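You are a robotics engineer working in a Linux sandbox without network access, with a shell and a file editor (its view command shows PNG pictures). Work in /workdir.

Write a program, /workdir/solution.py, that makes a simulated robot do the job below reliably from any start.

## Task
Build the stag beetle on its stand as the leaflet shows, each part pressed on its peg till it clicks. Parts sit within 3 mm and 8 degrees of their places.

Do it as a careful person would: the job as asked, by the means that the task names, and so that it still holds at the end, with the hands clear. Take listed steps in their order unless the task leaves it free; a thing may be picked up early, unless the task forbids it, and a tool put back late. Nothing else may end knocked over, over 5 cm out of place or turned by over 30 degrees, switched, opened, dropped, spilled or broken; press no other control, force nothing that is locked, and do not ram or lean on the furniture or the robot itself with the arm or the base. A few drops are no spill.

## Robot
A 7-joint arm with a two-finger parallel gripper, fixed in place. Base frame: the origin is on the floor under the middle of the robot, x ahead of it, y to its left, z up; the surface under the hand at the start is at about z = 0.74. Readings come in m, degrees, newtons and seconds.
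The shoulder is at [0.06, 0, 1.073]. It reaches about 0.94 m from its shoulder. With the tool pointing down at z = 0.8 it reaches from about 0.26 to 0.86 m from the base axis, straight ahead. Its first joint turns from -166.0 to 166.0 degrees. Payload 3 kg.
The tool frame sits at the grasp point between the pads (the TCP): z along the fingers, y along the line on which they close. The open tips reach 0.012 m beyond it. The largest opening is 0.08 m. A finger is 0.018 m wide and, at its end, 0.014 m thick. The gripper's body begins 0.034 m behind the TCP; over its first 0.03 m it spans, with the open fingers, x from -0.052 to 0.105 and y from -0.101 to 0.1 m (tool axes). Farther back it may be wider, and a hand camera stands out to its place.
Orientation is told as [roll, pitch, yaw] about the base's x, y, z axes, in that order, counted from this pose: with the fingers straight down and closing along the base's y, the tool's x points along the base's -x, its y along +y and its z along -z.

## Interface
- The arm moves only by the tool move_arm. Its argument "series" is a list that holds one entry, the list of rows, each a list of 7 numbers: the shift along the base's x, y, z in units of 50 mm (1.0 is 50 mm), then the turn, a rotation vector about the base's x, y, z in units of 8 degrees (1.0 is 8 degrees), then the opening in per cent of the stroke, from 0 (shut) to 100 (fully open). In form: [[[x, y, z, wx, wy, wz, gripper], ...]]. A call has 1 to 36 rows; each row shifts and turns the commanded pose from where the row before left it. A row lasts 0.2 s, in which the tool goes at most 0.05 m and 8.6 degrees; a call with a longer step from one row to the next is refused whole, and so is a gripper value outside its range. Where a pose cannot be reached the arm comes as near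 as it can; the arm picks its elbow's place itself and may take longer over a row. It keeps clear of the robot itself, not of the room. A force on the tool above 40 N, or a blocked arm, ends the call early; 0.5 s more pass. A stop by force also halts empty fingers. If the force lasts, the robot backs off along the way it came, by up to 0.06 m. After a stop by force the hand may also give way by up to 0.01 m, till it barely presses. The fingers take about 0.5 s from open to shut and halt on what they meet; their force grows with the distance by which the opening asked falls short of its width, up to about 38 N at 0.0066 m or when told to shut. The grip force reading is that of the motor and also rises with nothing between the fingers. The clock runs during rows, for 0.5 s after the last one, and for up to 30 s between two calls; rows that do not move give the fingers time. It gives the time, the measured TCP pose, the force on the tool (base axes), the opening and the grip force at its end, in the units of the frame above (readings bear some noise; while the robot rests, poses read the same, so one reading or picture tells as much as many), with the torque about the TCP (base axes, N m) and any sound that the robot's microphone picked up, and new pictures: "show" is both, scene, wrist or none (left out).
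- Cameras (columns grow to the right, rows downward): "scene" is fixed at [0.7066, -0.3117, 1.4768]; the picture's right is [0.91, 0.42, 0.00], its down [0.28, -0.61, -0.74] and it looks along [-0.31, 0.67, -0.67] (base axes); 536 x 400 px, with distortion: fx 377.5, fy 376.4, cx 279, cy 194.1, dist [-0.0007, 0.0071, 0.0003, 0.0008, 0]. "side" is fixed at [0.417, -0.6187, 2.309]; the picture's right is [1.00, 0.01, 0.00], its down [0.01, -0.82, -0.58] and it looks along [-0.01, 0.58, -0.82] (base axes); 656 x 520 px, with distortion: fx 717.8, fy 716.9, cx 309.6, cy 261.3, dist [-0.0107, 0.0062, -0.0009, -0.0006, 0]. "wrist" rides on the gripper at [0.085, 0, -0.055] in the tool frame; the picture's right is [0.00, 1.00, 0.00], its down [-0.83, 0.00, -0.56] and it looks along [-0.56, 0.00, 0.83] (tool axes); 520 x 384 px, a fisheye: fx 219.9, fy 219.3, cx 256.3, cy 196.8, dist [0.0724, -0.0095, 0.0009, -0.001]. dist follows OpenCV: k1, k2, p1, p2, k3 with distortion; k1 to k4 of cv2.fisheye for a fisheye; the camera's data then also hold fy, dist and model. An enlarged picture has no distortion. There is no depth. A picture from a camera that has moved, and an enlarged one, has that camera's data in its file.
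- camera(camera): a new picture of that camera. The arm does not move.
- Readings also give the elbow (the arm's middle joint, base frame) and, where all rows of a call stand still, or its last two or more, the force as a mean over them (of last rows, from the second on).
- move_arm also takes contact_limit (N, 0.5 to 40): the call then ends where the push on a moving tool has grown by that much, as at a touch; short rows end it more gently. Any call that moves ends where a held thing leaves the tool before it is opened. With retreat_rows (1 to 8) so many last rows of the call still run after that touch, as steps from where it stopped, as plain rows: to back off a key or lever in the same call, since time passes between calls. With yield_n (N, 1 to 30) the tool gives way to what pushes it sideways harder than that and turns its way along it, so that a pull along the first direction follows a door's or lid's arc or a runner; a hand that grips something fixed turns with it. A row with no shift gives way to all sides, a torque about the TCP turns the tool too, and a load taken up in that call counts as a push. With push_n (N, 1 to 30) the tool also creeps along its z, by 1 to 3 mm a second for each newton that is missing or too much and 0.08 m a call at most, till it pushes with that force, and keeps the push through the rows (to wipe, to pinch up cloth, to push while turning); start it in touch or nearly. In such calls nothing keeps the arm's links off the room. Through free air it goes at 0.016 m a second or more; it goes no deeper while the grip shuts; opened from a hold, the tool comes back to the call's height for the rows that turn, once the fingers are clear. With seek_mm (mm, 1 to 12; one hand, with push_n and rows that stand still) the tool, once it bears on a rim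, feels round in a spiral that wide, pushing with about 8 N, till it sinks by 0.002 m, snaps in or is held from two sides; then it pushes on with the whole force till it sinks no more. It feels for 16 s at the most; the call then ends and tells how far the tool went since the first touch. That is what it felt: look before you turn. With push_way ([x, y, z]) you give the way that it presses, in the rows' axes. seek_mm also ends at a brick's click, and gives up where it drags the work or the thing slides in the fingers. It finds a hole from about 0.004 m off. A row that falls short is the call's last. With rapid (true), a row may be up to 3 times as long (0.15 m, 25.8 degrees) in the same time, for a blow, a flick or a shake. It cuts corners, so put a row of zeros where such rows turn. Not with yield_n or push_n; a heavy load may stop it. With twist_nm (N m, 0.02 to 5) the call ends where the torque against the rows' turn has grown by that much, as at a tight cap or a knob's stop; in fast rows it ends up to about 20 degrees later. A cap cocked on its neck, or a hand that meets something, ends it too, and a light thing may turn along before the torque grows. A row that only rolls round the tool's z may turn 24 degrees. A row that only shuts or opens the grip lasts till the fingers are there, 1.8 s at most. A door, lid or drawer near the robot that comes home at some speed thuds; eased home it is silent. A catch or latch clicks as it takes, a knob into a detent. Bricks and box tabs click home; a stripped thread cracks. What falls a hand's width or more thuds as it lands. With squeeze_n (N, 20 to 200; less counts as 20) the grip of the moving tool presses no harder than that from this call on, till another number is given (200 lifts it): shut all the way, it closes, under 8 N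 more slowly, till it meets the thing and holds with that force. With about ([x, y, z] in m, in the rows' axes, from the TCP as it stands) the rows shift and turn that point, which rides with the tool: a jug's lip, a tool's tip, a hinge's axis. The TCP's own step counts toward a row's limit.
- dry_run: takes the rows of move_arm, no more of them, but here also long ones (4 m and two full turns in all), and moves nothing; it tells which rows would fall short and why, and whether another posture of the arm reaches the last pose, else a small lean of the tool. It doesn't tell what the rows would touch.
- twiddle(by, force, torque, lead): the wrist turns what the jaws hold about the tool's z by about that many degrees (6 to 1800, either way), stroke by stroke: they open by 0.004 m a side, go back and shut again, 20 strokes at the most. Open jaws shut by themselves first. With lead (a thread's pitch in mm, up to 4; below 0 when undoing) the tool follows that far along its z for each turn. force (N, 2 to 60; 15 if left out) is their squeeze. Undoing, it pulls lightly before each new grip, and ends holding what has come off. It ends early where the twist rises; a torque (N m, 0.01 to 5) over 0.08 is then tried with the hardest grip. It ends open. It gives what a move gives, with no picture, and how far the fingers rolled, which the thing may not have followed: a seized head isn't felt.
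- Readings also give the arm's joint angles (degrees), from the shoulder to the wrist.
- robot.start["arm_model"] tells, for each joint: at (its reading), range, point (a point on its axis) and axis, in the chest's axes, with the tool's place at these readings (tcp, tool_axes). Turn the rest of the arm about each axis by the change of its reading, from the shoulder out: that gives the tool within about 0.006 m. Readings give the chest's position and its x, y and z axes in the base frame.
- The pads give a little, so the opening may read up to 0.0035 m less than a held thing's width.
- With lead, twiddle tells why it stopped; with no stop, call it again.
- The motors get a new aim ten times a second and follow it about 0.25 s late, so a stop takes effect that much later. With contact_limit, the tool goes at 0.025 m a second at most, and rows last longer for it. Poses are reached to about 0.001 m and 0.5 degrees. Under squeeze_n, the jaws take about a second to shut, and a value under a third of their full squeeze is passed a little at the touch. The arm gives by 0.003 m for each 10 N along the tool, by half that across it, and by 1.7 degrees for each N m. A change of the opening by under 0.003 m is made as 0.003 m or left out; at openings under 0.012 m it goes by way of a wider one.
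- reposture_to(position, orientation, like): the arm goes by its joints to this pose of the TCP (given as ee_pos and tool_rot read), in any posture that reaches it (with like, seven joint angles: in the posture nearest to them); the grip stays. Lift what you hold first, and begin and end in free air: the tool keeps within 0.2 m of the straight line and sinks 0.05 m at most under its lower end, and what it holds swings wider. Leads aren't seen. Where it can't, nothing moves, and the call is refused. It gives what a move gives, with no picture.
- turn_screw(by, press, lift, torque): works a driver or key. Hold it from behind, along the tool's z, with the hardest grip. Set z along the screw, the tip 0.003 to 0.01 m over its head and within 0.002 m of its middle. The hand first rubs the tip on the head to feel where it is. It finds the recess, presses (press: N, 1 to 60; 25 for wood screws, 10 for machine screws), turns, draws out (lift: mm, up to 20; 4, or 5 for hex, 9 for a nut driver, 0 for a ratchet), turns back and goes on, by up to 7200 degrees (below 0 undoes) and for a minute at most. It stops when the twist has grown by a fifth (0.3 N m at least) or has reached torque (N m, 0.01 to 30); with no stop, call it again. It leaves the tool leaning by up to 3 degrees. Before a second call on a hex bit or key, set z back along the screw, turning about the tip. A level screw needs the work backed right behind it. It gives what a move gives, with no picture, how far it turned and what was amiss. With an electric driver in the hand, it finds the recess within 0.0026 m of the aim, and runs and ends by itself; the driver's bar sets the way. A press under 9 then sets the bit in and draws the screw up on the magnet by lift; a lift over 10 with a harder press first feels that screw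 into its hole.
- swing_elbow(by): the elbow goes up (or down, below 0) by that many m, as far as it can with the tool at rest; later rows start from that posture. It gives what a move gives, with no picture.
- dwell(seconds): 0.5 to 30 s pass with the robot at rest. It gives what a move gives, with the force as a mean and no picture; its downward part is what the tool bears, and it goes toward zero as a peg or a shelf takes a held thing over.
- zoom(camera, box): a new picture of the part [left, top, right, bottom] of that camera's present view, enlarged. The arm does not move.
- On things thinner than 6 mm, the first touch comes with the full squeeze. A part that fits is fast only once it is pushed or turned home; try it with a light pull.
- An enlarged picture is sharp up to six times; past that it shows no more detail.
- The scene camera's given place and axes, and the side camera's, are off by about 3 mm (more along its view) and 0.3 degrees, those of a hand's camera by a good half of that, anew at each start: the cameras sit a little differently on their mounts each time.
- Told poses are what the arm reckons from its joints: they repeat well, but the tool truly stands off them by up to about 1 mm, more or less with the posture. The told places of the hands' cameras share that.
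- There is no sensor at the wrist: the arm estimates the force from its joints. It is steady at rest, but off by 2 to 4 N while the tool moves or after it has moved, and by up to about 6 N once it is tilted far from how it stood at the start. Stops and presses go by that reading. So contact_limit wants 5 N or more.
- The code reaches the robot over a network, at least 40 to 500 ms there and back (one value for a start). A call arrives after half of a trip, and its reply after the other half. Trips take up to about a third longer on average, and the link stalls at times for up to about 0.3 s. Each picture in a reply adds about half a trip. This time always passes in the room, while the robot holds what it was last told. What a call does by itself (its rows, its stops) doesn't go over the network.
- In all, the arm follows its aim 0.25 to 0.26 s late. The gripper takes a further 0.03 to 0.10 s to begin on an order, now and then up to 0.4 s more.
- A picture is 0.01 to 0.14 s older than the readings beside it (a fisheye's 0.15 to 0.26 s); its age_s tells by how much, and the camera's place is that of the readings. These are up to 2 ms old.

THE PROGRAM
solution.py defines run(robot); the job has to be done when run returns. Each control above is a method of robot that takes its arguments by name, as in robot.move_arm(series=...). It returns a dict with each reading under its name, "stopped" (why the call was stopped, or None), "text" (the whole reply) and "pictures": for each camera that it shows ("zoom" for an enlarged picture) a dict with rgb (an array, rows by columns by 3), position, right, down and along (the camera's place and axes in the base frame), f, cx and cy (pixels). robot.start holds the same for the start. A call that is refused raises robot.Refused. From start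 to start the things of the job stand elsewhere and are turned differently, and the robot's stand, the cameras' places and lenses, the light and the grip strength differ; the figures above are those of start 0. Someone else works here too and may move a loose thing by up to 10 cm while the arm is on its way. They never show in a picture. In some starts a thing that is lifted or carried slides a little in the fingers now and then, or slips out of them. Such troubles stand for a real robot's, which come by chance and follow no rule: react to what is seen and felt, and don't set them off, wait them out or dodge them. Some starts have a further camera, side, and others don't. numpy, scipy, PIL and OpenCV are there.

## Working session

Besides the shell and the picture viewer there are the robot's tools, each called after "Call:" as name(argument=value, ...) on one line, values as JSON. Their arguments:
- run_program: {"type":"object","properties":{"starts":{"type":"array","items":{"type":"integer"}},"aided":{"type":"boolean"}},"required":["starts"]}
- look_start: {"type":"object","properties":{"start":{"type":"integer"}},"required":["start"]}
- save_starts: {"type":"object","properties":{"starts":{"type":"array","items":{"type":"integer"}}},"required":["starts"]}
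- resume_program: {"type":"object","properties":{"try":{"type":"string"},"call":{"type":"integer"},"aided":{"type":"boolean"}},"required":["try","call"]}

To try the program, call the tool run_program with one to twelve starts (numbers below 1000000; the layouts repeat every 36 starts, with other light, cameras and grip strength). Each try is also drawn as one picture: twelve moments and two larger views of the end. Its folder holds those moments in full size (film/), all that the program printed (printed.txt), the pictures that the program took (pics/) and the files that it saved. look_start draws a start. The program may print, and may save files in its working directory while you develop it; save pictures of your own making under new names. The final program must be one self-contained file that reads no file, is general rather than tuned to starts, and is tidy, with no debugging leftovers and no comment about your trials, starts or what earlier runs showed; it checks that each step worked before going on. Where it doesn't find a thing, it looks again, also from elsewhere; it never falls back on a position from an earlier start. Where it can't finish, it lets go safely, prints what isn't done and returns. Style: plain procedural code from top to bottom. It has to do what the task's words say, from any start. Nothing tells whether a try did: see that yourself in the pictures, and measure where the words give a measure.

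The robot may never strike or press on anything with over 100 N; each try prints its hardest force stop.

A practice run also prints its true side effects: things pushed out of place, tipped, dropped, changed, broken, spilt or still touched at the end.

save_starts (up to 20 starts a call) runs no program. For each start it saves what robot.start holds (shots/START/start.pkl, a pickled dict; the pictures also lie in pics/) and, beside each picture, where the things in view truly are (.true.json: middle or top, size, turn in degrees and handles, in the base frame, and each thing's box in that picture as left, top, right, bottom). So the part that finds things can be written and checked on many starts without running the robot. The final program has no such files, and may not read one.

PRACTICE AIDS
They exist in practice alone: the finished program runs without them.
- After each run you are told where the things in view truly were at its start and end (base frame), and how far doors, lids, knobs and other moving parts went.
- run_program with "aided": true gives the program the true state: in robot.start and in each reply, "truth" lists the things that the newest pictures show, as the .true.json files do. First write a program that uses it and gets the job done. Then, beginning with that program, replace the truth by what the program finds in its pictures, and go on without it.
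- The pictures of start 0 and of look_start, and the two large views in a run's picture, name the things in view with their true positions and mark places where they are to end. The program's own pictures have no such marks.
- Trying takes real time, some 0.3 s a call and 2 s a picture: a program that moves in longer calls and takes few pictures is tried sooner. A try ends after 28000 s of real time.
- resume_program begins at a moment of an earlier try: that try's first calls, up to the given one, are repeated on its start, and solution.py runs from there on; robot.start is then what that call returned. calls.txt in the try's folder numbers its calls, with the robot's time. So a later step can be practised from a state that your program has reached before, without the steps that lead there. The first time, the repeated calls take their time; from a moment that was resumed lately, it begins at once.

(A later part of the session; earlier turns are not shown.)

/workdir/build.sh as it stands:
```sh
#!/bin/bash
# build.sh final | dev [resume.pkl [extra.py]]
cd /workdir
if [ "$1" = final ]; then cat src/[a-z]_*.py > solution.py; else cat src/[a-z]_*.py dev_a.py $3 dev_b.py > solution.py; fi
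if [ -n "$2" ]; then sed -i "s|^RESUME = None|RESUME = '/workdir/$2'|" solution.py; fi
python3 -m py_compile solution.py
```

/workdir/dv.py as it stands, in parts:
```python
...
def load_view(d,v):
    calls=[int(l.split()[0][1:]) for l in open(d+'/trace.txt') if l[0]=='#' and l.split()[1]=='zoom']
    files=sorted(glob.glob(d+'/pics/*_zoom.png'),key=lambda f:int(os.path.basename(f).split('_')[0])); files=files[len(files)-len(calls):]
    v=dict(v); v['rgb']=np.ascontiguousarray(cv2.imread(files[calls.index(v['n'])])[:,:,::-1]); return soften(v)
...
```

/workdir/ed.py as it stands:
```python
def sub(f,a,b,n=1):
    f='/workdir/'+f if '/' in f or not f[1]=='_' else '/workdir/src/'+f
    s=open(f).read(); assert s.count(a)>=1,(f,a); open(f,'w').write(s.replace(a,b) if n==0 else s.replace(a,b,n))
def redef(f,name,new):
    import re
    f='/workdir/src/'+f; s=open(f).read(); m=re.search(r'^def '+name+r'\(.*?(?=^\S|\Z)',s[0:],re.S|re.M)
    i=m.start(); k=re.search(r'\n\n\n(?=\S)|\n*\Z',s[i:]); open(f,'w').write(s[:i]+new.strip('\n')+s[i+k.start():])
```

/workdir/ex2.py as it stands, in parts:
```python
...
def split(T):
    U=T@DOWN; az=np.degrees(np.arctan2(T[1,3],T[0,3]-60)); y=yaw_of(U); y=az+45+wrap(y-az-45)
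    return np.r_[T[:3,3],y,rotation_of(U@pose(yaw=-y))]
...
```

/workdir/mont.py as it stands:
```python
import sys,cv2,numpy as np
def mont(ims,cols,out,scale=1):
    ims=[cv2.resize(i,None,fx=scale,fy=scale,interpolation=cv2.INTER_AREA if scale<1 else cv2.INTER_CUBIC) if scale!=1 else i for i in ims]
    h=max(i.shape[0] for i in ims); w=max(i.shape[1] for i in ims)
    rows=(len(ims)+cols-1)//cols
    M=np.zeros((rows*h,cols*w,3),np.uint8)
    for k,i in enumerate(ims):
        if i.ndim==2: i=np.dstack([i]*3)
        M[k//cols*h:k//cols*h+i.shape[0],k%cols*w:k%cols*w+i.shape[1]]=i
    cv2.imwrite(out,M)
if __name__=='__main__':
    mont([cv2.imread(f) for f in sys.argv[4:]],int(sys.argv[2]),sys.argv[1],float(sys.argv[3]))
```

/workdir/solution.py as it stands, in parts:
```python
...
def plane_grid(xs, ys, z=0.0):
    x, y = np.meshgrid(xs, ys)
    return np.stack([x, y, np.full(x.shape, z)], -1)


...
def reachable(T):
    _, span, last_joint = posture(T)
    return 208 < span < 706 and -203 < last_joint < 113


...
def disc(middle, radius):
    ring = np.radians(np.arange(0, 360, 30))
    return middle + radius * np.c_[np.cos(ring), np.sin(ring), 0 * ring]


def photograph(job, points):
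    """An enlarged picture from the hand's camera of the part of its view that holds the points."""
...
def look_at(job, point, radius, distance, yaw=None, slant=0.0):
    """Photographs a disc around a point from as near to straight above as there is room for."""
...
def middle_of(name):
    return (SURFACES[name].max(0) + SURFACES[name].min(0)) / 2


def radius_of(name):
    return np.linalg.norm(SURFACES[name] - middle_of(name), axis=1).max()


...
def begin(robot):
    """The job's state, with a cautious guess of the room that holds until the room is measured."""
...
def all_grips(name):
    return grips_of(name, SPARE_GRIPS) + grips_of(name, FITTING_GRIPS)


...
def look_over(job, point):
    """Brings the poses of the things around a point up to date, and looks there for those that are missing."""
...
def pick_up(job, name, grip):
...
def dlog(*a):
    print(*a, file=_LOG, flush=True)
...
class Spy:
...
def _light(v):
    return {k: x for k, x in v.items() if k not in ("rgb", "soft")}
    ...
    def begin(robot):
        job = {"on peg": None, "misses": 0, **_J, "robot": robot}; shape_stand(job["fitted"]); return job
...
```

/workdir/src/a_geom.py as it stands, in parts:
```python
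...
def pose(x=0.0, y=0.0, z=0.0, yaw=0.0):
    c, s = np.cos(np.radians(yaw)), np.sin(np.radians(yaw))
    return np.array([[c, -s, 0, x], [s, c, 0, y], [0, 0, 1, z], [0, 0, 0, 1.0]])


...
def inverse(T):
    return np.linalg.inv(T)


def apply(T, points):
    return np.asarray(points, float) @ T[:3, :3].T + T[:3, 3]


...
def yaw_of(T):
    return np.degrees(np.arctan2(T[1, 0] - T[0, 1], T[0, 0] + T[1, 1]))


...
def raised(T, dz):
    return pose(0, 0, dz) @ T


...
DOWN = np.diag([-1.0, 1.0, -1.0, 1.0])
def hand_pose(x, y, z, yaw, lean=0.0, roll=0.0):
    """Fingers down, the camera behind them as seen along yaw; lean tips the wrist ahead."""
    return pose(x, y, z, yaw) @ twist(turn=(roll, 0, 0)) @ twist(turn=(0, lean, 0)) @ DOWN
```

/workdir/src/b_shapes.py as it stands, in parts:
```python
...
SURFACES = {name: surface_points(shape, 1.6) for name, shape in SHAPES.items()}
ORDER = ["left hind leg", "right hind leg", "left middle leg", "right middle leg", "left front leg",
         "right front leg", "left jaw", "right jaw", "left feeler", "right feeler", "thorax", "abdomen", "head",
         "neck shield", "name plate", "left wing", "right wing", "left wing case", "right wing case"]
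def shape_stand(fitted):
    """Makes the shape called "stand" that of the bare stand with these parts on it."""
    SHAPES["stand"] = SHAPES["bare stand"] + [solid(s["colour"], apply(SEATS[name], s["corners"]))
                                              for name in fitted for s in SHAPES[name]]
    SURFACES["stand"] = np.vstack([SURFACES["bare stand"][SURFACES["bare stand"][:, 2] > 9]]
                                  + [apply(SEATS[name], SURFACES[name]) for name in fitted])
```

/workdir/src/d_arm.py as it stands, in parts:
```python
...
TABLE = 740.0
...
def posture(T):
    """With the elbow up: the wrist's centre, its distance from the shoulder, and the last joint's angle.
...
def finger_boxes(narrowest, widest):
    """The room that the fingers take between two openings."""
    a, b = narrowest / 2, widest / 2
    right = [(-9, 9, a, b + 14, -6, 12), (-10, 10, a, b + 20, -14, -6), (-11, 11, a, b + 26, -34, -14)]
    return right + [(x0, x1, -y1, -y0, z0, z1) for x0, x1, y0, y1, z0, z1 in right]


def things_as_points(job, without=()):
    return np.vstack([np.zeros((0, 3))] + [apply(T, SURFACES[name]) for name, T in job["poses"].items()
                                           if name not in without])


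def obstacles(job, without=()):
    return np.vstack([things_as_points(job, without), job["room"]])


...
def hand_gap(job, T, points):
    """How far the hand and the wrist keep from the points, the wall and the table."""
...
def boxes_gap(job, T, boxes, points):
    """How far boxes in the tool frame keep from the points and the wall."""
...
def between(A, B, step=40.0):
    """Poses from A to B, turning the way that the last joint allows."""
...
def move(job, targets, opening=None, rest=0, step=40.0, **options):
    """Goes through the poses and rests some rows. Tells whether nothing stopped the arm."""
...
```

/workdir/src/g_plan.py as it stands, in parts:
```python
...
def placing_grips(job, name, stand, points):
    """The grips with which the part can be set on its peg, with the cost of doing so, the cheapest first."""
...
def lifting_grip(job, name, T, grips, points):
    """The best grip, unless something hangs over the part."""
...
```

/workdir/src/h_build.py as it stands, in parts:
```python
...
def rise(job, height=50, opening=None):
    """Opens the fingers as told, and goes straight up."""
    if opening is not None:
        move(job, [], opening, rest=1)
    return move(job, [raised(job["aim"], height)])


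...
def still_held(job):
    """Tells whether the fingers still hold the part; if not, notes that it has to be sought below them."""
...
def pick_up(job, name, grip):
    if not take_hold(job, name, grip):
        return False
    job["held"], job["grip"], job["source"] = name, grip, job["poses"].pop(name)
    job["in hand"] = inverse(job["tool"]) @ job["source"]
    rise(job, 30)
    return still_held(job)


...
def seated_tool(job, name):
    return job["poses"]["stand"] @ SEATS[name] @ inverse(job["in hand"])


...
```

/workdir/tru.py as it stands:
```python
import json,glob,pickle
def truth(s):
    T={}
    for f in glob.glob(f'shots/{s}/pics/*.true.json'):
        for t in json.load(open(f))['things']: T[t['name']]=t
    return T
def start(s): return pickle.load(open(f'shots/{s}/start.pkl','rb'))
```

```bash
cd /workdir && cat dev_a.py dev_b.py dv.py tr.py sf.py ed.py
```

```text
import pickle, time as _time, sys as _sys, traceback as _tb
_LOG = open("trace.txt", "w"); _FITS = []; _J = {}; _T0 = _time.time()
def dlog(*a):
    print(*a, file=_LOG, flush=True)
def _r(a, n=1):
    return np.round(np.asarray(a, float), n).tolist()
class Spy:
    def __init__(self, robot):
        self._r = robot; self.start = robot.start; self.Refused = robot.Refused; self.n = _J.get("n", 0); self.truth = {}
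    def __getattr__(self, name):
        def call(**kw):
            r = getattr(self._r, name)(**kw); self.n += 1
            f = _sys._getframe(1); chain = []
            while f and len(chain) < 4 and f.f_code.co_name != "run":
                if f.f_code.co_name not in ("move", "wrapped", "<listcomp>"): chain.append(f.f_code.co_name)
                f = f.f_back
            s = f"#{self.n} {'' if name == 'move_arm' else name} {'<'.join(chain[:2])}"
            if "series" in kw: s += f" r{len(kw['series'][0])}" + "".join(f" {k[:1]}{v}" for k, v in kw.items() if k != "series")
            if "ee_pos" in r and name != "zoom":
                s += f" t{r['t']:.0f} p{_r(np.array(r['ee_pos']) * 1e3)} F{_r(r.get('mean force', r['wrist_force']), 0)} w{r['grip_width'] * 1e3:.1f}"
                if "travel" in chain: s += f" q{[int(q) for q in r['joint angles']]}"
            if r.get("heard"): s += f" HEARD {r['heard']}"
            if r["stopped"]: s += f" STOP {str(r['stopped'])[:70]}"
            if "out of reach" in r["text"]: s += " OUTOFREACH"
            for p in r.get("pictures", {}).values(): p["n"] = self.n
            for t in r.get("truth", []):
                now = (*np.round(np.array(t["centre"]) * 1e3).astype(int).tolist(), int(t["yaw"]), t["tilt"]); old = self.truth.get(t["name"], now)
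                if np.abs(np.subtract(now, old)).max() > 1: s += f" [{t['name']} {now}]"
                if np.abs(np.subtract(now, old)).max() > 1 or t["name"] not in self.truth: self.truth[t["name"]] = now
            dlog(s.replace(", ", ","))
            return r
        return call
def _light(v):
    return {k: x for k, x in v.items() if k not in ("rgb", "soft")}
def _wrap(fname, after=None, before=None):
    f = globals()[fname]
    def wrapped(*a, **k):
        if before: before(*a, **k)
        out = f(*a, **k)
        if after: after(out, *a, **k)
        return out
    globals()[fname] = wrapped
def _refit(out, views, name, T, others, pivot, spread, search=None):
    D = inverse(pivot) @ out @ inverse(T) @ pivot
    _FITS.append(([_light(v) for v in views], name, T, others, pivot, spread, search, out, list(_J["job"]["fitted"])))
    dlog(f"    fit{len(_FITS) - 1} {name} {_r(D[:3, 3], 2)} {_r(rotation_of(D))} share {edge_share(views[-1], name, out, [*others, *views[-1]['fingers']])[0]:.2f}".replace(", ", ","))
def _work(job, name):
    _J["job"] = job
    dlog(f"== {name} real{_time.time() - _T0:.0f}s lost{sorted(job['lost'])} call{job['robot'].n}")
    pickle.dump({**job, "robot": None, "n": job["robot"].n}, open(f"job{job['robot'].n}.pkl", "wb")) if SAVE else 0
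    pickle.dump(_FITS, open("fits.pkl", "wb"))
def _gr(job, name, grip, *a):
    _J["job"] = job; U = grip["pose"] @ DOWN
    dlog(f"  {_sys._getframe(2).f_code.co_name}: {name} {tuple(_r(grip['key'][1:]))} lean{rotation_of(pose(yaw=-yaw_of(U)) @ U)[1]:.0f} cost{grip['cost']:.0f} at{_r(apply(inverse(job['mat']), apply(job['poses'][name], middle_of(name))), 0)}")
def _sight(out, job, name, radius, pitch=0):
    D = inverse(job["poses"]["stand"] @ SEATS[name]) @ job["tool"] @ job["in hand"]; G = job["in hand"] @ job["grip"]["pose"]
    dlog(f"    sight {bool(out)} rel{_r(D[:3, 3])}{_r(rotation_of(D))} grip{_r(G[:3, 3])}{_r(rotation_of(G))}".replace(", ", ","))
SAVE = True
_wrap("refit", _refit); _wrap("work_on", before=_work); _wrap("close_in", before=_gr); _wrap("sight", _sight)
_wrap("survey", lambda out, job: dlog("survey", out, [n for n in ORDER if n not in job["poses"]], "table", _r(job["mat"][2, 3], 2), "corr", _r(job["correction"][:3, 3]), _r(rotation_of(job["correction"]), 2)))
_wrap("level_stand", lambda out, job, *a: dlog("    levels", _r(job["levels"][-1], 2), _r(job["mat"][2, 3], 2), "stand", _r(job["stand levels"][-1], 2), _r(job["poses"]["stand"][2, 3], 2)))
_wrap("look_over", lambda out, job, p: dlog("  look_over lost", sorted(job["lost"])))
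_wrap("travel", lambda out, job, *a, **k: out or dlog("  TRAVEL FAILED"))
_wrap("lower_onto_peg", lambda out, *a: out or dlog("  LOWER FAILED"))
_wrap("seen_on_peg", lambda out, *a: out or dlog("  NOT SEEN ON PEG"))
_wrap("take_hold", lambda out, *a: out or dlog("  HOLD FAILED"))
_wrap("relocate", lambda out, job, name, g: dlog("  relocate", name, out))
RESUME = None
if RESUME:
    _J.update(pickle.load(open(RESUME, "rb")))
    def begin(robot):
        job = {"on peg": None, "misses": 0, **_J, "robot": robot}; shape_stand(job["fitted"]); return job
    def survey(job):
        return True
_run = run
def run(robot):
    try:
        _run(Spy(robot))
    except Exception:
        dlog(_tb.format_exc()); print(_tb.format_exc()[-200:])
    pickle.dump(_FITS, open("fits.pkl", "wb")); dlog(f"end real{_time.time() - _T0:.0f}s")
import glob,pickle,time,sys,os
for f in sorted(glob.glob('/workdir/src/[a-z]_*.py')): exec(compile(open(f).read(),f,'exec'))
from mont import mont
import tru
ORIGIN={'right front leg':(-33.6,-32),'right middle leg':(-45.3,24),'right hind leg':(-30.4,48.4),'right feeler':(-12.5,-14.7),'right jaw':(-7.3,-32.5),'right wing':(-56,18),'right wing case':(-49.5,-9.5),'abdomen':(0,5.3),'head':(0,-9.2),'neck shield':(0,0.7),'thorax':(0,-0.9)}
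for k,v in list(ORIGIN.items()):
    if k.startswith('right'): ORIGIN['left'+k[5:]]=(-v[0],v[1])
def true_poses(T):
    out={}
    for t in (T.values() if isinstance(T,dict) else T):
        n=t['name'].replace('beetle ','')
        if n in SHAPES: out[n]=pose(t['centre'][0]*1e3,t['centre'][1]*1e3,t['foot_top_z'][0]*1e3,t['yaw'])@pose(*ORIGIN.get(n,(0,0)))
    return out
def soften(v):
    v['soft']=np.sqrt(cv2.GaussianBlur(v['rgb'].astype(np.float32),(0,0),0.8)+25); return v
def surveys():
    for f in sorted(glob.glob('runs/01[34]_start*/log.pkl')):
        s=int(f.split('start')[1].split('/')[0]); mat,L=pickle.load(open(f,'rb'))
        yield s,mat,[soften(v) for t,v in L if t=='survey'],[soften(v) for t,v in L if t=='stand']
def draw(v,scene,others=None,im=None,col=(255,255,0)):
    im=np.ascontiguousarray(v['rgb'][:,:,::-1]).copy() if im is None else im
    for n,T in scene:
        P,N,_=outline(v,n,T,[o for o in (scene if others is None else others) if o[1] is not T]+v.get('fingers',[]))
        for p in project(v,apply(T,P)): cv2.circle(im,(int(p[0]*16),int(p[1]*16)),10,col,-1,cv2.LINE_AA,4)
    return im
def get_cast(mat,V):
    g=apply(mat,plane_grid(np.arange(-410,411,5),np.arange(-140,141,5)))
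    w=np.median(np.vstack([(lambda r,s:(r/r.mean(-1,keepdims=True))[s&(r.max(-1)<250)])(*top_view(v,g)) for v in V]),0)
    return w/w.mean()
def crop(v,n,T,size=220,others=[],text=''):
    px=project(v,apply(T,SURFACES[n])); c=(px.max(0)+px.min(0))/2; h=max(np.ptp(px,axis=0))/2*1.25; k=size/2/h
    M=np.array([[k,0,size/2-k*c[0]],[0,k,size/2-k*c[1]]]); im=cv2.warpAffine(np.ascontiguousarray(v['rgb'][:,:,::-1]),M,(size,size),flags=cv2.INTER_CUBIC)
    P,N,_=outline(v,n,T,list(others)+v.get('fingers',[]))
    for p in project(v,apply(T,P))*k+M[:,2]: cv2.circle(im,(int(p[0]*16),int(p[1]*16)),12,(255,255,0),-1,cv2.LINE_AA,4)
    cv2.putText(im,text,(2,12),0,.42,(0,0,255)); return im
def calib(views,S):
    def setup(x): return [({**v,'pose':v['pose']@twist(x[:3],x[3:6])},'stand',S@pose(*x[6:]),v['fingers']) for v in views]
    x=align(setup,(2,2,2,.2,.2,.2,4,4,1,2),(14,10,7,5,3,2,2)); return x,[edge_share(*it)[0] for it in setup(x)]
def oldsets(name):
    out=[]
    for f in ('cal7.pkl','cal7b.pkl','cal16.pkl'):
        L,T,x=pickle.load(open(f,'rb')); P=true_poses(T)
        if name not in P: continue
        V=[]
        for l in L:
            if l[0].replace('beetle ','')==name:
                v=view_of(l[1]['pictures']['zoom']); v['pose']=v['pose']@twist(x[:3],x[3:6]); v['fingers']=[]
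                if in_picture(v,project(v,apply(P[name],middle_of(name))),60): V.append(v)
        if V: out.append((V,raised(P[name],x[9]-740)))
    return out
def jobs(pat='runs/016_start*/log.pkl'):
    for f in sorted(glob.glob(pat)):
        job,(V,E)=pickle.load(open(f,'rb'))
        for v in V+[v for e in E for v in e]: soften(v)
        yield int(f.split('start')[1].split('/')[0]),job,V,E
def plan_view(job,extra=(),text=''):
    C=apply(inverse(job['mat']),np.vstack([job['room'],things_as_points(job),*extra])); C=C[np.argsort(C[:,2])]
    im=np.zeros((480,1400,3),np.uint8); col=cv2.applyColorMap((np.clip(C[:,2]/150+.08,0,1)*255).astype(np.uint8)[:,None],cv2.COLORMAP_TURBO)[:,0]
    u=(C[:,0]+700).astype(int); w=(280-C[:,1]).astype(int); m=(u>=0)&(u<1399)&(w>=0)&(w<479)
    for du in (0,1):
        for dv in (0,1): im[w[m]+dv,u[m]+du]=col[m]
    cv2.putText(im,text,(2,14),0,.5,(255,255,255)); return im
shape_stand([])
def load_view(d,v):
    calls=[int(l.split()[0][1:]) for l in open(d+'/trace.txt') if l[0]=='#' and l.split()[1]=='zoom']
    files=sorted(glob.glob(d+'/pics/*_zoom.png'),key=lambda f:int(os.path.basename(f).split('_')[0])); files=files[len(files)-len(calls):]
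    v=dict(v); v['rgb']=np.ascontiguousarray(cv2.imread(files[calls.index(v['n'])])[:,:,::-1]); return soften(v)
def load_fit(d,F,k):
    V,name,T,others,pivot,spread,search,out,fitted=F[k]; shape_stand(fitted)
    return [load_view(d,v) for v in V],name,T,others,pivot,spread,search,out
# tr.py rundir [-a] | rundir from to [-f] : compact digest of a trace (only eventful parts unless -a)
import sys,re
d=sys.argv[1]; L=re.sub(r'np.float64\((.*?)\)',r'\1',open(d+'/trace.txt').read()).split('\n')
if len(sys.argv)>3:
    a,b=int(sys.argv[2]),int(sys.argv[3]); n=0
    for l in L:
        if l.startswith('#'): n=int(l.split()[0][1:])
        if a<=n<=b and ' zoom ' not in l and 'levels' not in l and ('-f' in sys.argv or not l.startswith('    fit')): print(re.sub(r'STOP stopped in row (\d+): the force on the tool changed by as much as was aske?',r'CONTACT\1',l).replace('.0,',',').replace('.0]',']').replace('beetle ','')[:200])
    sys.exit()
out=''; last=None
for l in L:
    if l.startswith('=='):
        name=l.split(' real')[0][3:]; lost=' lost'+l.split('lost')[1].split(' call')[0] if 'lost[]' not in l else ''
        out+=('\n'+name+' #'+l.split('call')[-1]+':' if name!=last else ' |' + (l.split('call')[-1] if 'snap' not in out[-9:] and 'rel[' not in out[-26:] else ''))+lost; last=name
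    elif l.startswith('survey') or l.startswith('end'): out+='\n'+l
    elif l.startswith('    sight'):
        m=re.match(r'    sight (\w+) rel\[(.*?)\]\[(.*?)\] grip\[(.*?)\]\[(.*?)\]',l); z=float(m[2].split(',')[2]); p=float(m[5].split(',')[1])
        if m[1]=='False': out+=' NOSIGHT'
        if z<9.5: out+=f' rel[{m[2]}]'+(f'p{p:.0f}' if abs(p)>5 else '')
    elif l.startswith('    '): pass
    elif l.startswith('  take_hold') or l.startswith('  drag'):
        m=re.match(r'  (\w+): (.*?) \((.*?)\) lean(\S+) cost(\S+)',l); out+=f" {m[1][:4]}({'' if m[2]==last else m[2]+' '}h{float(m[3].split(',')[2]):.0f} l{m[4]})"
    elif l.startswith('  look_over'): out+=' look'
    elif l.startswith('  '): out+=' '+l.strip()
    elif l.startswith('#'):
        n=l.split()[0]
        if 'HEARD' in l: out+=' '+l.split('HEARD ')[1].split(' STOP')[0].split(' [')[0]+(re.search(r'F\[.*?,.*?,(.*?)\.',l)[1] if ' F[' in l else '')
        if 'STOP' in l: out+=f' {n}:'+('contact' if 'changed by as much' in l else l.split('STOP ')[1][17:50])+'@'+l.split()[1].split('<')[0]
        if 'OUTOFREACH' in l: out+=f' {n}:OUTOFREACH'
    elif l.strip(): out+='\n'+l
for l in out.split('\n'):
    if l and ('-a' in sys.argv or not re.fullmatch(r'[a-z ]+ #\d+:( drag\([^)]*\) relocate [a-z ]+ True \|\d+)? take\(h\S+ l\S+\) rel\[\S+\]( \|)? snap\d+( \|)?',l)): print(l[:900])
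# sf.py rundir fit numbers (a+b = same picture) -> v/a.png
exec(open('dv.py').read())
d=sys.argv[1]; F=pickle.load(open(d+'/fits.pkl','rb')); ims=[]
for a in sys.argv[2:]:
    im=None
    for k,col in zip(a.split('+'),((255,255,0),(0,255,255))):
        V,name,T,others,pivot,spread,search,out=load_fit(d,F,int(k)); im=draw(V[-1],[(name,out)],others,im,col)
    cv2.putText(im,a,(2,14),0,.5,(0,0,255)); ims.append(im)
mont(ims,min(3,len(ims)) if len(ims)!=4 else 2,'v/a.png')
def sub(f,a,b,n=1):
    f='/workdir/'+f if '/' in f or not f[1]=='_' else '/workdir/src/'+f
    s=open(f).read(); assert s.count(a)>=1,(f,a); open(f,'w').write(s.replace(a,b) if n==0 else s.replace(a,b,n))
def redef(f,name,new):
    import re
    f='/workdir/src/'+f; s=open(f).read(); m=re.search(r'^def '+name+r'\(.*?(?=^\S|\Z)',s[0:],re.S|re.M)
    i=m.start(); k=re.search(r'\n\n\n(?=\S)|\n*\Z',s[i:]); open(f,'w').write(s[:i]+new.strip('\n')+s[i+k.start():])
```

```bash
cd /workdir && cp -r src src_ctx6 && cat > e1.py <<'EOF'
from ed import *
redef('d_arm.py','travel','''
def hug_ground(way, gap):
    """The way with each pose as low as leaves room there and at the poses next to it."""
    heights = []
    for T in way:
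        z = TABLE + 150
        wanted = min(gap(raised(T, z - T[2, 3])) - 6, 15)
        while z > TABLE + 8 and gap(raised(T, z - 6 - T[2, 3])) > wanted:
            z -= 6
        heights.append(z)
    return [raised(T, z - T[2, 3]) for T, z in zip(way, ndimage.maximum_filter1d(heights, 3))]


def travel(job, target, opening=None, rest=2):
    """Goes to a pose by the shortest of a few routes that keeps clear of everything; with a part, low and gently."""
    points = np.vstack([things_as_points(job, [job["held"]])[::4], job["room"]])
    boxes, tree = finger_boxes(0, max(job["width"], opening or 0)), KDTree(points)

    def gap(T):
        least = min(hand_gap(job, T, points), boxes_gap(job, T, boxes, points), 3 * (712 - posture(T)[1]))
        if job["held"]:
            load = apply(T @ job["in hand"], SURFACES[job["held"]][::6])
            free = min(tree.query(load, distance_upper_bound=20)[0].min(), load[:, 2].min() - job["mat"][2, 3])
            least = min(least, 1.7 * (free - 2), job["wall"] - apply(inverse(job["mat"]), load)[:, 1].max())
        return least

    def inwards(T, height, inset):
        x, y, z = apply(inverse(job["mat"]), T[:3, 3])
        place = (np.clip(x, inset - 520, 520 - inset), min(y, 220 - inset), max(z, height))
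        place = apply(job["mat"], place)
        return hand_pose(*place, yaw_of(T @ DOWN)) if inset > 130 else pose(*place - T[:3, 3]) @ T

    def poses_along(route, step):
        return [T for a, b in zip([job["aim"]] + route, route) for T in between(a, b, step)]

    first, last = gap(job["aim"]) - 1, gap(target) - 1
    low_routes = [(0, 0), (0, 130), (0, 220)] if job["held"] else [(0, 0)]
    best = (-np.inf, None)
    for height, inset in low_routes + [(110, 0), (110, 130), (130, 220), (200, 130), (200, 260), (300, 260)]:
        route = [inwards(T, height, inset) for T in (job["aim"], target)] + [target] if height + inset else [target]
        if job["held"] and not height:
            route = hug_ground([job["aim"]] + poses_along(route, 15), gap) + [target]
        way, share = poses_along(route, 20), np.inf
        for k, T in enumerate(way):
            wanted = min(15, first + 2 * max(k - 2, 0), last + 2 * max(len(way) - k - 4, 0))
            share = min(share, 1 + (gap(T) - wanted) / max(wanted - 2, 2))
            if share <= best[0]:
                break
        if share > best[0]:
            best = (share, route)
        if share >= (0.5 if job["held"] else 1):
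            break
    arrived = best[0] > 0 and move(job, best[1], opening, rest, 18 if job["held"] else 40)
    job["aim"] = job["tool"]
    return arrived
''')
sub('h_build.py','''    rise(job, 30)
    return still_held(job)''','''    move(job, [raised(job["aim"], 12)], step=6)
    return still_held(job)''')
EOF
python3 e1.py; cat t21.py | head -70; ls runs/033_start63 | head -50; python3 - <<'EOF'
import cv2,glob
for f in sorted(glob.glob('/workdir/runs/033_start63/pics/*zoom.png'))[:3]: print(f, cv2.imread(f).shape)
EOF
```

```text
# state at planner failures -> fails.pkl
src=open('t14.py').read().replace("            if n in job['poses']:\n","            if n in job['poses']:\n                pickle.dump((job,n),open(f'fail{s}.pkl','wb'))\n")
exec(src)
calls.txt
film
film.png
fits.pkl
job100.pkl
job109.pkl
job127.pkl
job135.pkl
job143.pkl
job161.pkl
job170.pkl
job187.pkl
job196.pkl
job204.pkl
job222.pkl
job231.pkl
job239.pkl
job247.pkl
job264.pkl
job273.pkl
job290.pkl
job299.pkl
job30.pkl
job316.pkl
job324.pkl
job332.pkl
job353.pkl
job354.pkl
job376.pkl
job377.pkl
job385.pkl
job397.pkl
job416.pkl
job417.pkl
job439.pkl
job440.pkl
job461.pkl
job462.pkl
job47.pkl
job497.pkl
job505.pkl
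job512.pkl
job523.pkl
job542.pkl
job551.pkl
job56.pkl
job560.pkl
job568.pkl
job580.pkl
job587.pkl
/workdir/runs/033_start63/pics/003_zoom.png (520, 520, 3)
/workdir/runs/033_start63/pics/005_zoom.png (520, 520, 3)
/workdir/runs/033_start63/pics/007_zoom.png (520, 520, 3)
```

```bash
cd /workdir && cat t14.py; python3 tr.py runs/033_start63 560 582 | cut -c1-220; python3 tr.py runs/033_start67 290 310 | cut -c1-220
```

```text
exec(open('t12.py').read().split("if __name__")[0])
# planner simulation with ideal handling
LINE=[]
def take_hold(job,name,grip): job['tool']=job['aim']=job['poses'][name]@grip['pose']; return True
def move(job,targets,*a,**k):
    if targets: job['tool']=job['aim']=targets[-1]
    return True
def pick_up(job,name,grip):
    T=job['poses'][name]; c=grip['cost']+strain(job,T@grip['pose'],grip['width'],grip['opening'],obstacles(job,[name]))
    if c>38: LINE.append(f'{short(name)} c{c:.0f}')
    job['held']=name; job['grip']=grip; job['source']=job['poses'].pop(name); return True
def lay_down(job,spot): LINE.append(short(job['held'])+' st'); job['poses'][job['held']]=spot; job['held']=None
def drag(job,name,touch,sh): LINE.append(f"{short(name)} dr{np.linalg.norm(sh[0]):.0f}+{np.linalg.norm(sh[1]-sh[0]):.0f}/{touch['cost']:.0f}"); job['poses'][name]=pose(*sh[1])@job['poses'][name]
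def set_in_place(job,name):
    if kind_of(name) in LET_GO:
        seat=job['poses']['stand']@SEATS[name]; t=best_grip(job,name,seat,touches_of(name,TOUCHES[kind_of(name)][:1]),obstacles(job))
        if not t or t['cost']>13: LINE.append(f"{short(name)} press {t and t['cost']}")
    job['held']=None; job['fitted'].append(name); shape_stand(job['fitted']); return True
def find(job,name): return name in job['poses']
for s,job in worlds():
    if len(sys.argv)>1 and str(s) not in sys.argv[1:]: continue
    t=time.time(); job.update({"on peg":None,"misses":0},failed=[],lost=set(),pulled=0.,fitted=[],held=None); shape_stand([]); LINE.clear(); mat=job['mat']; pulled=0
    for n in ORDER:
        for _ in range(10):
            ok=n in job['fitted'] or work_on(job,n)
            if abs(job['pulled']-pulled)>1: pulled=job['pulled']; LINE.append(f'pull {pulled:.0f} at {short(n)}')
            if not ok or n in job['fitted']: break
        if n not in job['fitted']:
            if n in job['poses']:
                T=job['poses'].pop(n); LINE.append(f"FAIL {short(n)} {len(placing_grips(job,n,job['poses']['stand'],obstacles(job)))} {apply(inverse(mat)@T,middle_of(n))[:2].round()} {yaw_of(inverse(mat)@T):.0f} d{np.linalg.norm((apply(T,middle_of(n))-SHOULDER)[:2]):.0f}")
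            job['fitted'].append(n); shape_stand(job['fitted'])
    print(s,f'{time.time()-t:.0f}s',' | '.join(LINE),flush=True)
#560  travel<lower_onto_peg r36 t1202 p[742.8,-136.2,857.1] F[1,4,-1] w0.0 q[-20,36,6,110,-36,6,-5] STOP stopped in row 17: the held thing left the tool; the commanded pose is [left wing case (871,-15
  TRAVEL FAILED
  LOWER FAILED
== left wing case real1433s lost['left wing case'] call560
#561  travel<look_at r8 t1205 p[768.4,-125.2,951.5] F[-2,2,-1] w0.0 q[-16,52,16,55,-21,90,-25]
  look_over lost []
  drag: left wing case (58, 8, 0.0) lean-30 cost32 at[-326, 187, 8]
#563  travel<close_in r15 t1216 p[874.2,-162.8,826.2] F[1,2,-2] w0.0 q[-7,61,-4,67,-28,30,58]
#565  rise<back_off r1 t1217 p[874.2,-162.7,826.2] F[1,2,-2] w0.0
#566  rise<back_off r2 t1218 p[874,-163.7,875.2] F[2,2,-1] w0.0
#567  travel<look_at r29 t1225 p[826.1,-149.5,943.5] F[1,3,-1] w0.0 q[-38,45,35,86,-50,36,-135]
  look_over lost ['left wing case']
  relocate left wing case True
== left wing case real1450s lost['left wing case'] call568
#569  travel<look_at r3 t1227 p[824.9,-149.1,943.1] F[1,2,-2] w0.0 q[-39,45,35,87,-50,36,-134]
  look_over lost ['left wing case']
#571  travel<look_at r6 t1229 p[697.5,-123,943.7] F[-2,3,-2] w0.0 q[-50,24,39,118,-53,23,-125]
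  look_over lost []
  drag: left wing case (-1, 0, 0.0) lean26 cost26 at[-341, 174, 8]
#573  travel<close_in r10 t1240 p[888.1,-101.9,820.7] F[1,2,-1] w0.0 q[-28,68,33,64,-54,34,-144]
#575  close_in<drag r4 c8 t1243 p[876.4,-100.4,781.5] F[-0,2,-1] w0.0
#577  drag<relocate r4 c8 t1245 p[876,-100.3,767] F[-0,3,0] w0.0 [left wing case (870,-151,748,67,175)]
#578  drag<relocate r3 t1246 p[876.4,-100.4,766.9] F[0,2,4] w0.0
#579  drag<relocate r16 c18 t1250 p[819.9,-86.5,762.9] F[2,2,-1] w0.0 [left wing case (873,-148,748,68,174)]
#580  rise<drag r2 t1251 p[819.2,-86.1,812.5] F[1,2,-2] w0.0
  relocate left wing case True
== left wing case real1471s lost[] call580
  take_hold: left wing case (0.5, 0, 180.0) lean0 cost5 at[-306, 119, 8]
#581  travel<close_in r36 t1259 p[815.8,-86.6,809.5] F[-0,2,-0] w23.0 q[-5,58,-1,67,2,55,82]
#582  travel<close_in r3 t1260 p[815.8,-86.8,809.5] F[-0,2,-0] w23.0 q[-5,58,-1,67,2,55,82]
#290  travel<lower_onto_peg r31 t604 p[691.1,183.3,849.9] F[-2,0,-1] w0.0 q[23,37,-9,97,17,50,22] STOP stopped in row 16: the held thing left the tool; the commanded pose is [left feeler (663,302,760,
  TRAVEL FAILED
  LOWER FAILED
== left feeler real678s lost['left feeler'] call290
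#291  travel<look_at r5 t606 p[755.6,179.9,950.2] F[-1,0,2] w0.0 q[16,51,-9,56,15,88,26] [left feeler (644,316,748,-33,90)]
  look_over lost ['left feeler']
#293  travel<look_at r3 t608 p[743.3,173.3,945.9] F[0,-2,-0] w0.0 q[17,47,-9,64,15,85,25]
  look_over lost ['left feeler']
#295  travel<look_at r6 t611 p[620.3,192.7,941.9] F[-0,-0,1] w0.0 q[20,28,-7,96,17,78,25]
  look_over lost ['left feeler']
#297  travel<look_at r8 t614 p[751.2,14.4,955.8] F[0,-2,0] w0.0 q[10,38,-13,78,11,74,13]
  look_over lost ['left feeler']
#299  travel<look_at r14 t619 p[724.1,328.1,943.1] F[1,-1,-1] w0.0 q[32,36,-11,89,40,46,96]
  look_over lost ['left feeler']
#301  travel<look_at r12 t623 p[562.6,-12.5,941.6] F[0,-2,-2] w0.0 q[14,4,-21,134,38,47,62]
  look_over lost ['left feeler']
#303  travel<look_at r11 t627 p[563.1,326.8,942.5] F[1,-1,-1] w0.0 q[38,13,-7,125,44,31,94]
  look_over lost ['head', 'left feeler']
#305  travel<look_at r16 t632 p[722.9,-183.3,942.3] F[0,-1,-1] w0.0 q[-3,38,-23,85,42,72,57]
  look_over lost ['head', 'left feeler']
#307  travel<look_at r36 t641 p[698,400,942.7] F[1,-2,0] w0.0 q[17,35,15,96,-3,25,-137]
#308  travel<look_at r9 t644 p[693,513.4,942.6] F[1,-2,0] w0.0 q[24,47,19,78,-22,31,-169]
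  look_over lost ['head', 'left feeler']
#310  travel<look_at r36 t653 p[574.4,13,942.9] F[-0,-1,-1] w0.0 q[8,1,-6,143,48,21,2]
```

```bash
cd /workdir && cat > t24.py <<'EOF'
# low carry profiles offline
exec(open('dv.py').read())
def move(job,targets,opening=None,rest=0,step=40.,**k):
    path=[job['aim']]
    for t in targets: path+=between(path[-1],t,step)
    z=[int(apply(T@job['in hand'],SURFACES[job['held']])[:,2].min()-740) for T in path]
    print('   rows',len(path),z[::2]); return True
for d in sys.argv[1:]:
  seen=set()
  for f in sorted(glob.glob(f'runs/{d}/job*.pkl'),key=lambda f:int(f.split('job')[1][:-4]))[::3]:
    job=pickle.load(open(f,'rb')); shape_stand(job['fitted']); name=ORDER[len(job['fitted'])]
    if job['on peg'] or name in seen: continue
    points=obstacles(job,[name]); grip=lifting_grip(job,name,job['poses'][name],placing_grips(job,name,job['poses']['stand'],points),points)
    if not grip: continue
    seen.add(name)
    T=job['poses'].pop(name); job['held']=name; job['in hand']=inverse(grip['pose']); job['width']=grip['width']; job['aim']=job['tool']=raised(T@grip['pose'],12)
    t=time.time(); print(name); ok=travel(job,raised(seated_tool(job,name),45)); print('  ',ok,round(time.time()-t,1),'s')
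EOF
python3 t24.py 033_start63 033_start67
```

```text
left hind leg
   rows 13 [11, 29, 29, 47, 59, 59, 80]
   True 0.3 s
right middle leg
   rows 19 [11, 15, 15, 21, 21, 21, 45, 57, 57, 80]
   True 0.5 s
left front leg
   rows 13 [11, 44, 50, 56, 56, 56, 80]
   True 0.2 s
right jaw
   rows 33 [11, 21, 27, 57, 81, 87, 81, 66, 42, 21, 45, 51, 57, 57, 57, 57, 80]
   True 1.5 s
thorax
   rows 36 [11, 11, 11, 11, 11, 11, 11, 11, 11, 11, 29, 41, 53, 59, 59, 59, 59, 70]
   True 1.2 s
abdomen
   rows 34 [11, 13, 19, 25, 19, 13, 13, 13, 13, 37, 49, 55, 55, 61, 61, 61, 70]
   True 1.0 s
neck shield
   rows 40 [11, 10, 10, 10, 16, 44, 67, 76, 76, 48, 25, 16, 28, 40, 46, 52, 64, 70, 70, 70]
   True 1.1 s
right wing
   rows 17 [11, 37, 55, 55, 61, 67, 85, 85, 98]
   True 0.4 s
left hind leg
   rows 13 [11, 23, 29, 47, 59, 59, 80]
   True 0.3 s
right middle leg
   rows 19 [11, 11, 11, 11, 17, 32, 53, 59, 59, 80]
   True 0.5 s
left front leg
   rows 32 [11, 18, 24, 36, 42, 37, 25, 14, 20, 25, 37, 42, 48, 54, 55, 68]
   True 1.1 s
right front leg
   rows 13 [11, 37, 50, 56, 56, 56, 80]
   True 0.2 s
left feeler
   rows 21 [11, 14, 20, 26, 26, 26, 41, 56, 56, 56, 80]
   True 0.6 s
```

```bash
cd /workdir && grep -H "held thing left" runs/0[23]*/trace.txt | sed -E 's/runs\///; s/trace.txt//; s/F\[[^]]*\]//; s/q\[[^]]*\]//; s/the held thing left the tool; the commanded pose is//' | cut -c1-170
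```

```text
027_start0/:#360  travel<lower_onto_peg r32 t672 p[64.9,658.7,804.0]  w0.0  STOP stopped in row 4:   [beetle head (50,717,752,-174,0)]
029_start0/:#455  travel<lower_onto_peg r11 t873 p[357.4,570.6,795.9]  w0.0  STOP stopped in row 1:   [left wing (326,576,745,-43,0)]
030_start3/:#387  travel<lower_onto_peg r33 t791 p[278.6,518.7,828.3]  w0.0  STOP stopped in row 20:  [beetle head (271,539,753,22,3)]
030_start4/:#129  rise<pick_up r1 t281 p[721.5,314.7,786.0]  w0.0 STOP stopped in row 1:   [right middle leg (694,303,746,-60,0)]
030_start4/:#341  travel<lower_onto_peg r15 t705 p[331.6,386.9,835.2]  w0.0  STOP stopped in row 10:  [beetle thorax (260,424,759,-77,0)]
033_start63/:#513  travel<look_at r7 t1092 p[471.6,-398.2,788.5]  w0.0  STOP stopped in row 1:  
033_start63/:#560  travel<lower_onto_peg r36 t1202 p[742.8,-136.2,857.1]  w0.0  STOP stopped in row 17:  [left wing case (871,-151,748,69,175)]
033_start67/:#280  travel<lower_onto_peg r10 t586 p[680.6,200.6,830.5]  w0.0  STOP stopped in row 5:   [left feeler (667,219,747,73,4)]
033_start67/:#290  travel<lower_onto_peg r31 t604 p[691.1,183.3,849.9]  w0.0  STOP stopped in row 16:  [left feeler (663,302,760,56,83)]
033_start70/:#479  travel<lower_onto_peg r31 t903 p[369.0,526.9,806.6]  w0.0  STOP stopped in row 6:   [beetle head (308,506,758,115,100)]
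```

```bash
cd /workdir && python3 tr.py runs/033_start63 497 524 | cut -c1-200
```

```text
#497  rise<set_in_place r1 t1065 p[514.3,-218.2,841.6] F[-1,3,0] w15.6
== left wing real1299s lost[] call497
#499  travel<press_with_fingertips r3 t1067 p[498.4,-233,840.8] F[1,3,-1] w0.0 q[-44,16,14,138,-9,26,-62]
#500  press_with_fingertips<fasten r3 c8 t1068 p[498.2,-231.9,825.3] F[-0,1,1] w0.0
#501  press<press_with_fingertips r11 c30 t1071 p[498.2,-232.6,818.8] F[-4,4,10] w0.0 [left wing (527,-182,801,-138,0)]
#502  press<press_with_fingertips r5 c30 t1073 p[498.2,-232.6,818.7] F[-3,5,14] w0.0
#503  press<press_with_fingertips r5 c30 t1075 p[498,-232.7,817.8] F[-5,3,18] w0.0 HEARD snap
#504  press<press_with_fingertips r2 t1076 p[498,-232.7,817.9] F[-3,2,2] w0.0
#505  rise<press_with_fingertips r1 t1076 p[497.7,-232.5,848.9] F[-0,1,-1] w0.0
== right wing real1315s lost[] call505
  take_hold: right wing (20, 2.2, 5.2) lean8 cost26 at[151, 46, 6]
#506  travel<close_in r30 t1084 p[473.8,-398,810.8] F[-0,2,-0] w16.0 q[-34,29,-10,120,24,32,67]
#508  close_in<take_hold r3 c8 t1087 p[473.1,-397.8,771.8] F[-1,1,-2] w16.0
#510  take_hold<pick_up r6 c8 t1089 p[472.7,-397.6,756.1] F[1,1,0] w16.0
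#511  take_hold<pick_up r1 t1090 p[472.7,-397.6,756.2] F[1,1,0] w5.6
#512  rise<pick_up r1 t1091 p[473.3,-397.4,785.8] F[-1,3,-1] w0.0
== right wing real1324s lost['right wing'] call512
#513  travel<look_at r7 t1092 p[471.6,-398.2,788.5] F[0,2,-1] w0.0 q[-35,32,-9,119,25,31,65] STOP stopped in row 1: the held thing left the tool; the commanded pose is 
  TRAVEL FAILED
#514  travel<look_at r7 t1094 p[393.9,-456.1,951.7] F[0,3,-1] w0.0 q[-44,14,-14,117,25,56,56]
  look_over lost []
  drag: right wing (70, -18, 0.0) lean0 cost2 at[146, 49, 6]
#516  travel<close_in r8 t1127 p[428.2,-415.6,808.2] F[1,2,-1] w0.0 q[-31,28,-16,125,16,28,74]
#518  close_in<drag r3 c8 t1130 p[428.4,-414.7,769.4] F[-0,2,-2] w0.0
#520  drag<relocate r4 c8 t1131 p[429.3,-415.5,754.5] F[1,2,-0] w0.0
#521  drag<relocate r3 t1133 p[429.8,-415.5,754.2] F[1,3,5] w0.0
#522  drag<relocate r6 c18 t1135 p[423,-409.2,754.1] F[1,1,6] w0.0
#523  rise<drag r2 t1136 p[421.6,-407.7,801.3] F[-1,3,-2] w0.0
  relocate right wing True
== right wing real1380s lost[] call523
  take_hold: right wing (20, 2.2, 5.2) lean8 cost26 at[145, 40, 5]
#524  travel<close_in r6 t1138 p[473.2,-389.9,811.1] F[0,2,-1] w16.0 q[-34,28,-9,121,22,32,69]
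```

```bash
cd /workdir && cat > x_drop.py <<'EOF'


def views_around(job, point):
    view = look_at(job, point, 135, 255)
    views, above = [view] if view else [], job["aim"]
    for shift in ((0, 120, 0), (-110, 0, -10), (0, -120, 0)) if view else ():
        if travel(job, pose(*pose(yaw=yaw_of(above @ DOWN))[:3, :3] @ shift) @ above):
            views.append(photograph(job, disc(point, 135)))
    return views


def _run(robot):
    job = begin(robot); _J["job"] = job
    rng = np.random.default_rng(len(job["fitted"])); data = []
    def record(name, point):
        views = views_around(job, np.r_[point[:2], job["mat"][2, 3] + 15])
        data.append((name, [_light(v) for v in views], {**job, "robot": None, "poses": dict(job["poses"]), "lost": set(job["lost"])}, dict(robot.truth)))
        pickle.dump(data, open("drops.pkl", "wb"))
        job["poses"].pop(name, None); job["lost"].discard(name)
        t = robot.truth.get(name) or robot.truth.get("beetle " + name)
        dlog("  RECORD", name, t)
        return t
    def blob(name, t):
        r = radius_of(name) * 0.8
        g = plane_grid(np.arange(-r, r, 5), np.arange(-r, r, 5), t[2] + 12).reshape(-1, 3)
        job["room"] = np.vstack([job["room"], g[np.hypot(g[:, 0], g[:, 1]) < r] + (t[0], t[1], 0)])
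    for name in list(job["lost"]):
        blob(name, record(name, apply(job["poses"][name], middle_of(name))))
    names = [n for n in ORDER if n in job["poses"] and not (n.startswith("right") and "leg" not in n)]
    for k, name in enumerate(rng.permutation(names)[:6]):
        name = str(name)
        look_over(job, apply(job["poses"][name], middle_of(name)))
        if name in job["lost"]:
            continue
        grip = lifting_grip(job, name, job["poses"][name], all_grips(name), obstacles(job, [name]))
        if not grip or not pick_up(job, name, grip):
            continue
        for _ in range(30):
            others = [n for n in job["poses"] if n != "stand"]
            if k % 2 == 0 or not others:
                place = apply(job["poses"]["stand"], (rng.uniform(-70, 70), rng.uniform(-90, 90), 0))
            else:
                o = others[rng.integers(len(others))]
                place = apply(job["poses"][o], middle_of(o)) + np.r_[rng.uniform(-25, 25, 2), 0]
            T = hand_pose(0, 0, 0, yaw_of(job["aim"] @ DOWN) + rng.uniform(-60, 60), rng.uniform(-20, 40))
            T = pose(*place - apply(T @ job["in hand"], middle_of(name))) @ T
            pts = obstacles(job); tree = KDTree(pts)
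            T = raised(T, 140)
            if not reachable(T) or hand_gap(job, T, pts) < 20 or apply(inverse(job["mat"]), place)[1] > 110:
                continue
            while True:
                U = raised(T, -5); load = apply(U @ job["in hand"], SURFACES[name][::5])
                if min(tree.query(load)[0].min(), load[:, 2].min() - TABLE, hand_gap(job, U, pts), boxes_gap(job, U, finger_boxes(0, 80), pts) + 4) < 16:
                    break
                T = U
            if travel(job, T) or not still_held(job):
                break
        point = apply(job["tool"] @ job["in hand"], middle_of(name))
        job["held"] = None
        rise(job, 40, min(80, job["width"] + 15))
        blob(name, record(name, point))
EOF
sed -i 's/^_run = run$/_run = globals().get("_run", run)/' dev_b.py && ./build.sh dev runs/033_start67/job290.pkl x_drop.py && grep -n "_run = " solution.py
```

```text
1903:_run = globals().get("_run", run)
```

Call:
resume_program(try="033_start67", call=290, aided=true)

```text
start 67: the program ran to its end; ended at 792 s after 94 calls; force stops 0; side effects: none; picture: runs/034_start67/film.png
truly, at the start (base frame, m): beetle stand middle [0.614, 0.124, 0.762], turned -91.0 degrees; beetle abdomen middle [0.614, -0.237, 0.751], turned -76.0 degrees; beetle thorax middle [0.566, 0.479, 0.759], turned 156.0 degrees; neck shield middle [0.693, -0.184, 0.754], turned -88.0 degrees; beetle head middle [0.493, 0.464, 0.752], turned 96.0 degrees; name plate middle [0.605, -0.296, 0.747], turned -178.0 degrees; left front leg middle [0.689, 0.27, 0.746], turned 75.0 degrees; left middle leg middle [0.571, 0.367, 0.746], turned -91.0 degrees; left hind leg middle [0.54, 0.275, 0.746], turned -120.0 degrees; left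 jaw middle [0.731, 0.515, 0.746], turned -37.0 degrees; left feeler middle [0.654, 0.378, 0.746], turned -108.0 degrees; left wing middle [0.783, 0.27, 0.745], turned -87.0 degrees; left wing case middle [0.838, 0.427, 0.748], turned -53.0 degrees; right front leg middle [0.68, 0.005, 0.746], turned -91.0 degrees; right middle leg middle [0.575, -0.124, 0.746], turned -80.0 degrees; right hind leg middle [0.547, 0.0, 0.746], turned 101.0 degrees
truly, at the end (base frame, m): beetle stand middle [0.613, 0.125, 0.762], turned -90.0 degrees; beetle abdomen middle [0.622, -0.235, 0.751], turned -77.0 degrees; beetle thorax middle [0.577, -0.236, 0.762], turned 172.0 degrees; neck shield middle [0.704, 0.074, 0.788], turned -112.0 degrees; beetle head middle [0.47, -0.244, 0.755], turned 50.0 degrees; name plate middle [0.605, -0.296, 0.747], turned -178.0 degrees; left front leg middle [0.695, 0.178, 0.782], turned -90.0 degrees; left middle leg middle [0.609, 0.19, 0.782], turned -90.0 degrees; left hind leg middle [0.561, 0.176, 0.782], turned -90.0 degrees; left jaw middle [0.739, 0.144, 0.782], turned -90.0 degrees; left feeler middle [0.644, 0.316, 0.748], turned -33.0 degrees; left wing middle [0.508, -0.25, 0.751], turned -42.0 degrees; left wing case middle [0.838, 0.427, 0.748], turned -53.0 degrees; right front leg middle [0.695, 0.072, 0.782], turned -91.0 degrees; right middle leg middle [0.608, 0.061, 0.782], turned -91.0 degrees; right hind leg middle [0.561, 0.074, 0.782], turned -90.0 degrees
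```

```bash
cd /workdir && grep -E "RECORD|FAILED|Trace|Error|STOP" runs/034_start67/trace.txt | cut -c1-200; cat > t25.py <<'EOF'
exec(open('dv.py').read())
def drops(d):
    for name,V,job,truth in pickle.load(open(d+'/drops.pkl','rb')):
        shape_stand(job['fitted']); yield name,[load_view(d,v) for v in V],job,truth
if __name__=='__main__':
    ims=[]
    for name,V,job,truth in drops(sys.argv[1]):
        print(name,len(V),truth.get(name) or truth.get('beetle '+name))
        for v in V+[None]*(4-len(V)): ims.append(cv2.resize(np.ascontiguousarray(v['rgb'][:,:,::-1]),(300,300),interpolation=cv2.INTER_AREA) if v else np.zeros((300,300,3),np.uint8))
    mont(ims,4,'v/a.png')
EOF
python3 t25.py runs/034_start67
```

```text
  TRAVEL FAILED
  RECORD left feeler (644, 316, 748, -33, 90)
  RECORD neck shield (704, 74, 788, -112, 29)
  RECORD thorax (577, -236, 762, 172, 15)
  RECORD left wing (507, -253, 750, -43, 11)
  RECORD head (470, -244, 755, 50, 12)
left feeler 3 (644, 316, 748, -33, 90)
neck shield 4 (704, 74, 788, -112, 29)
thorax 4 (577, -236, 762, 172, 15)
left wing 4 (507, -253, 750, -43, 11)
head 4 (470, -244, 755, 50, 12)
```

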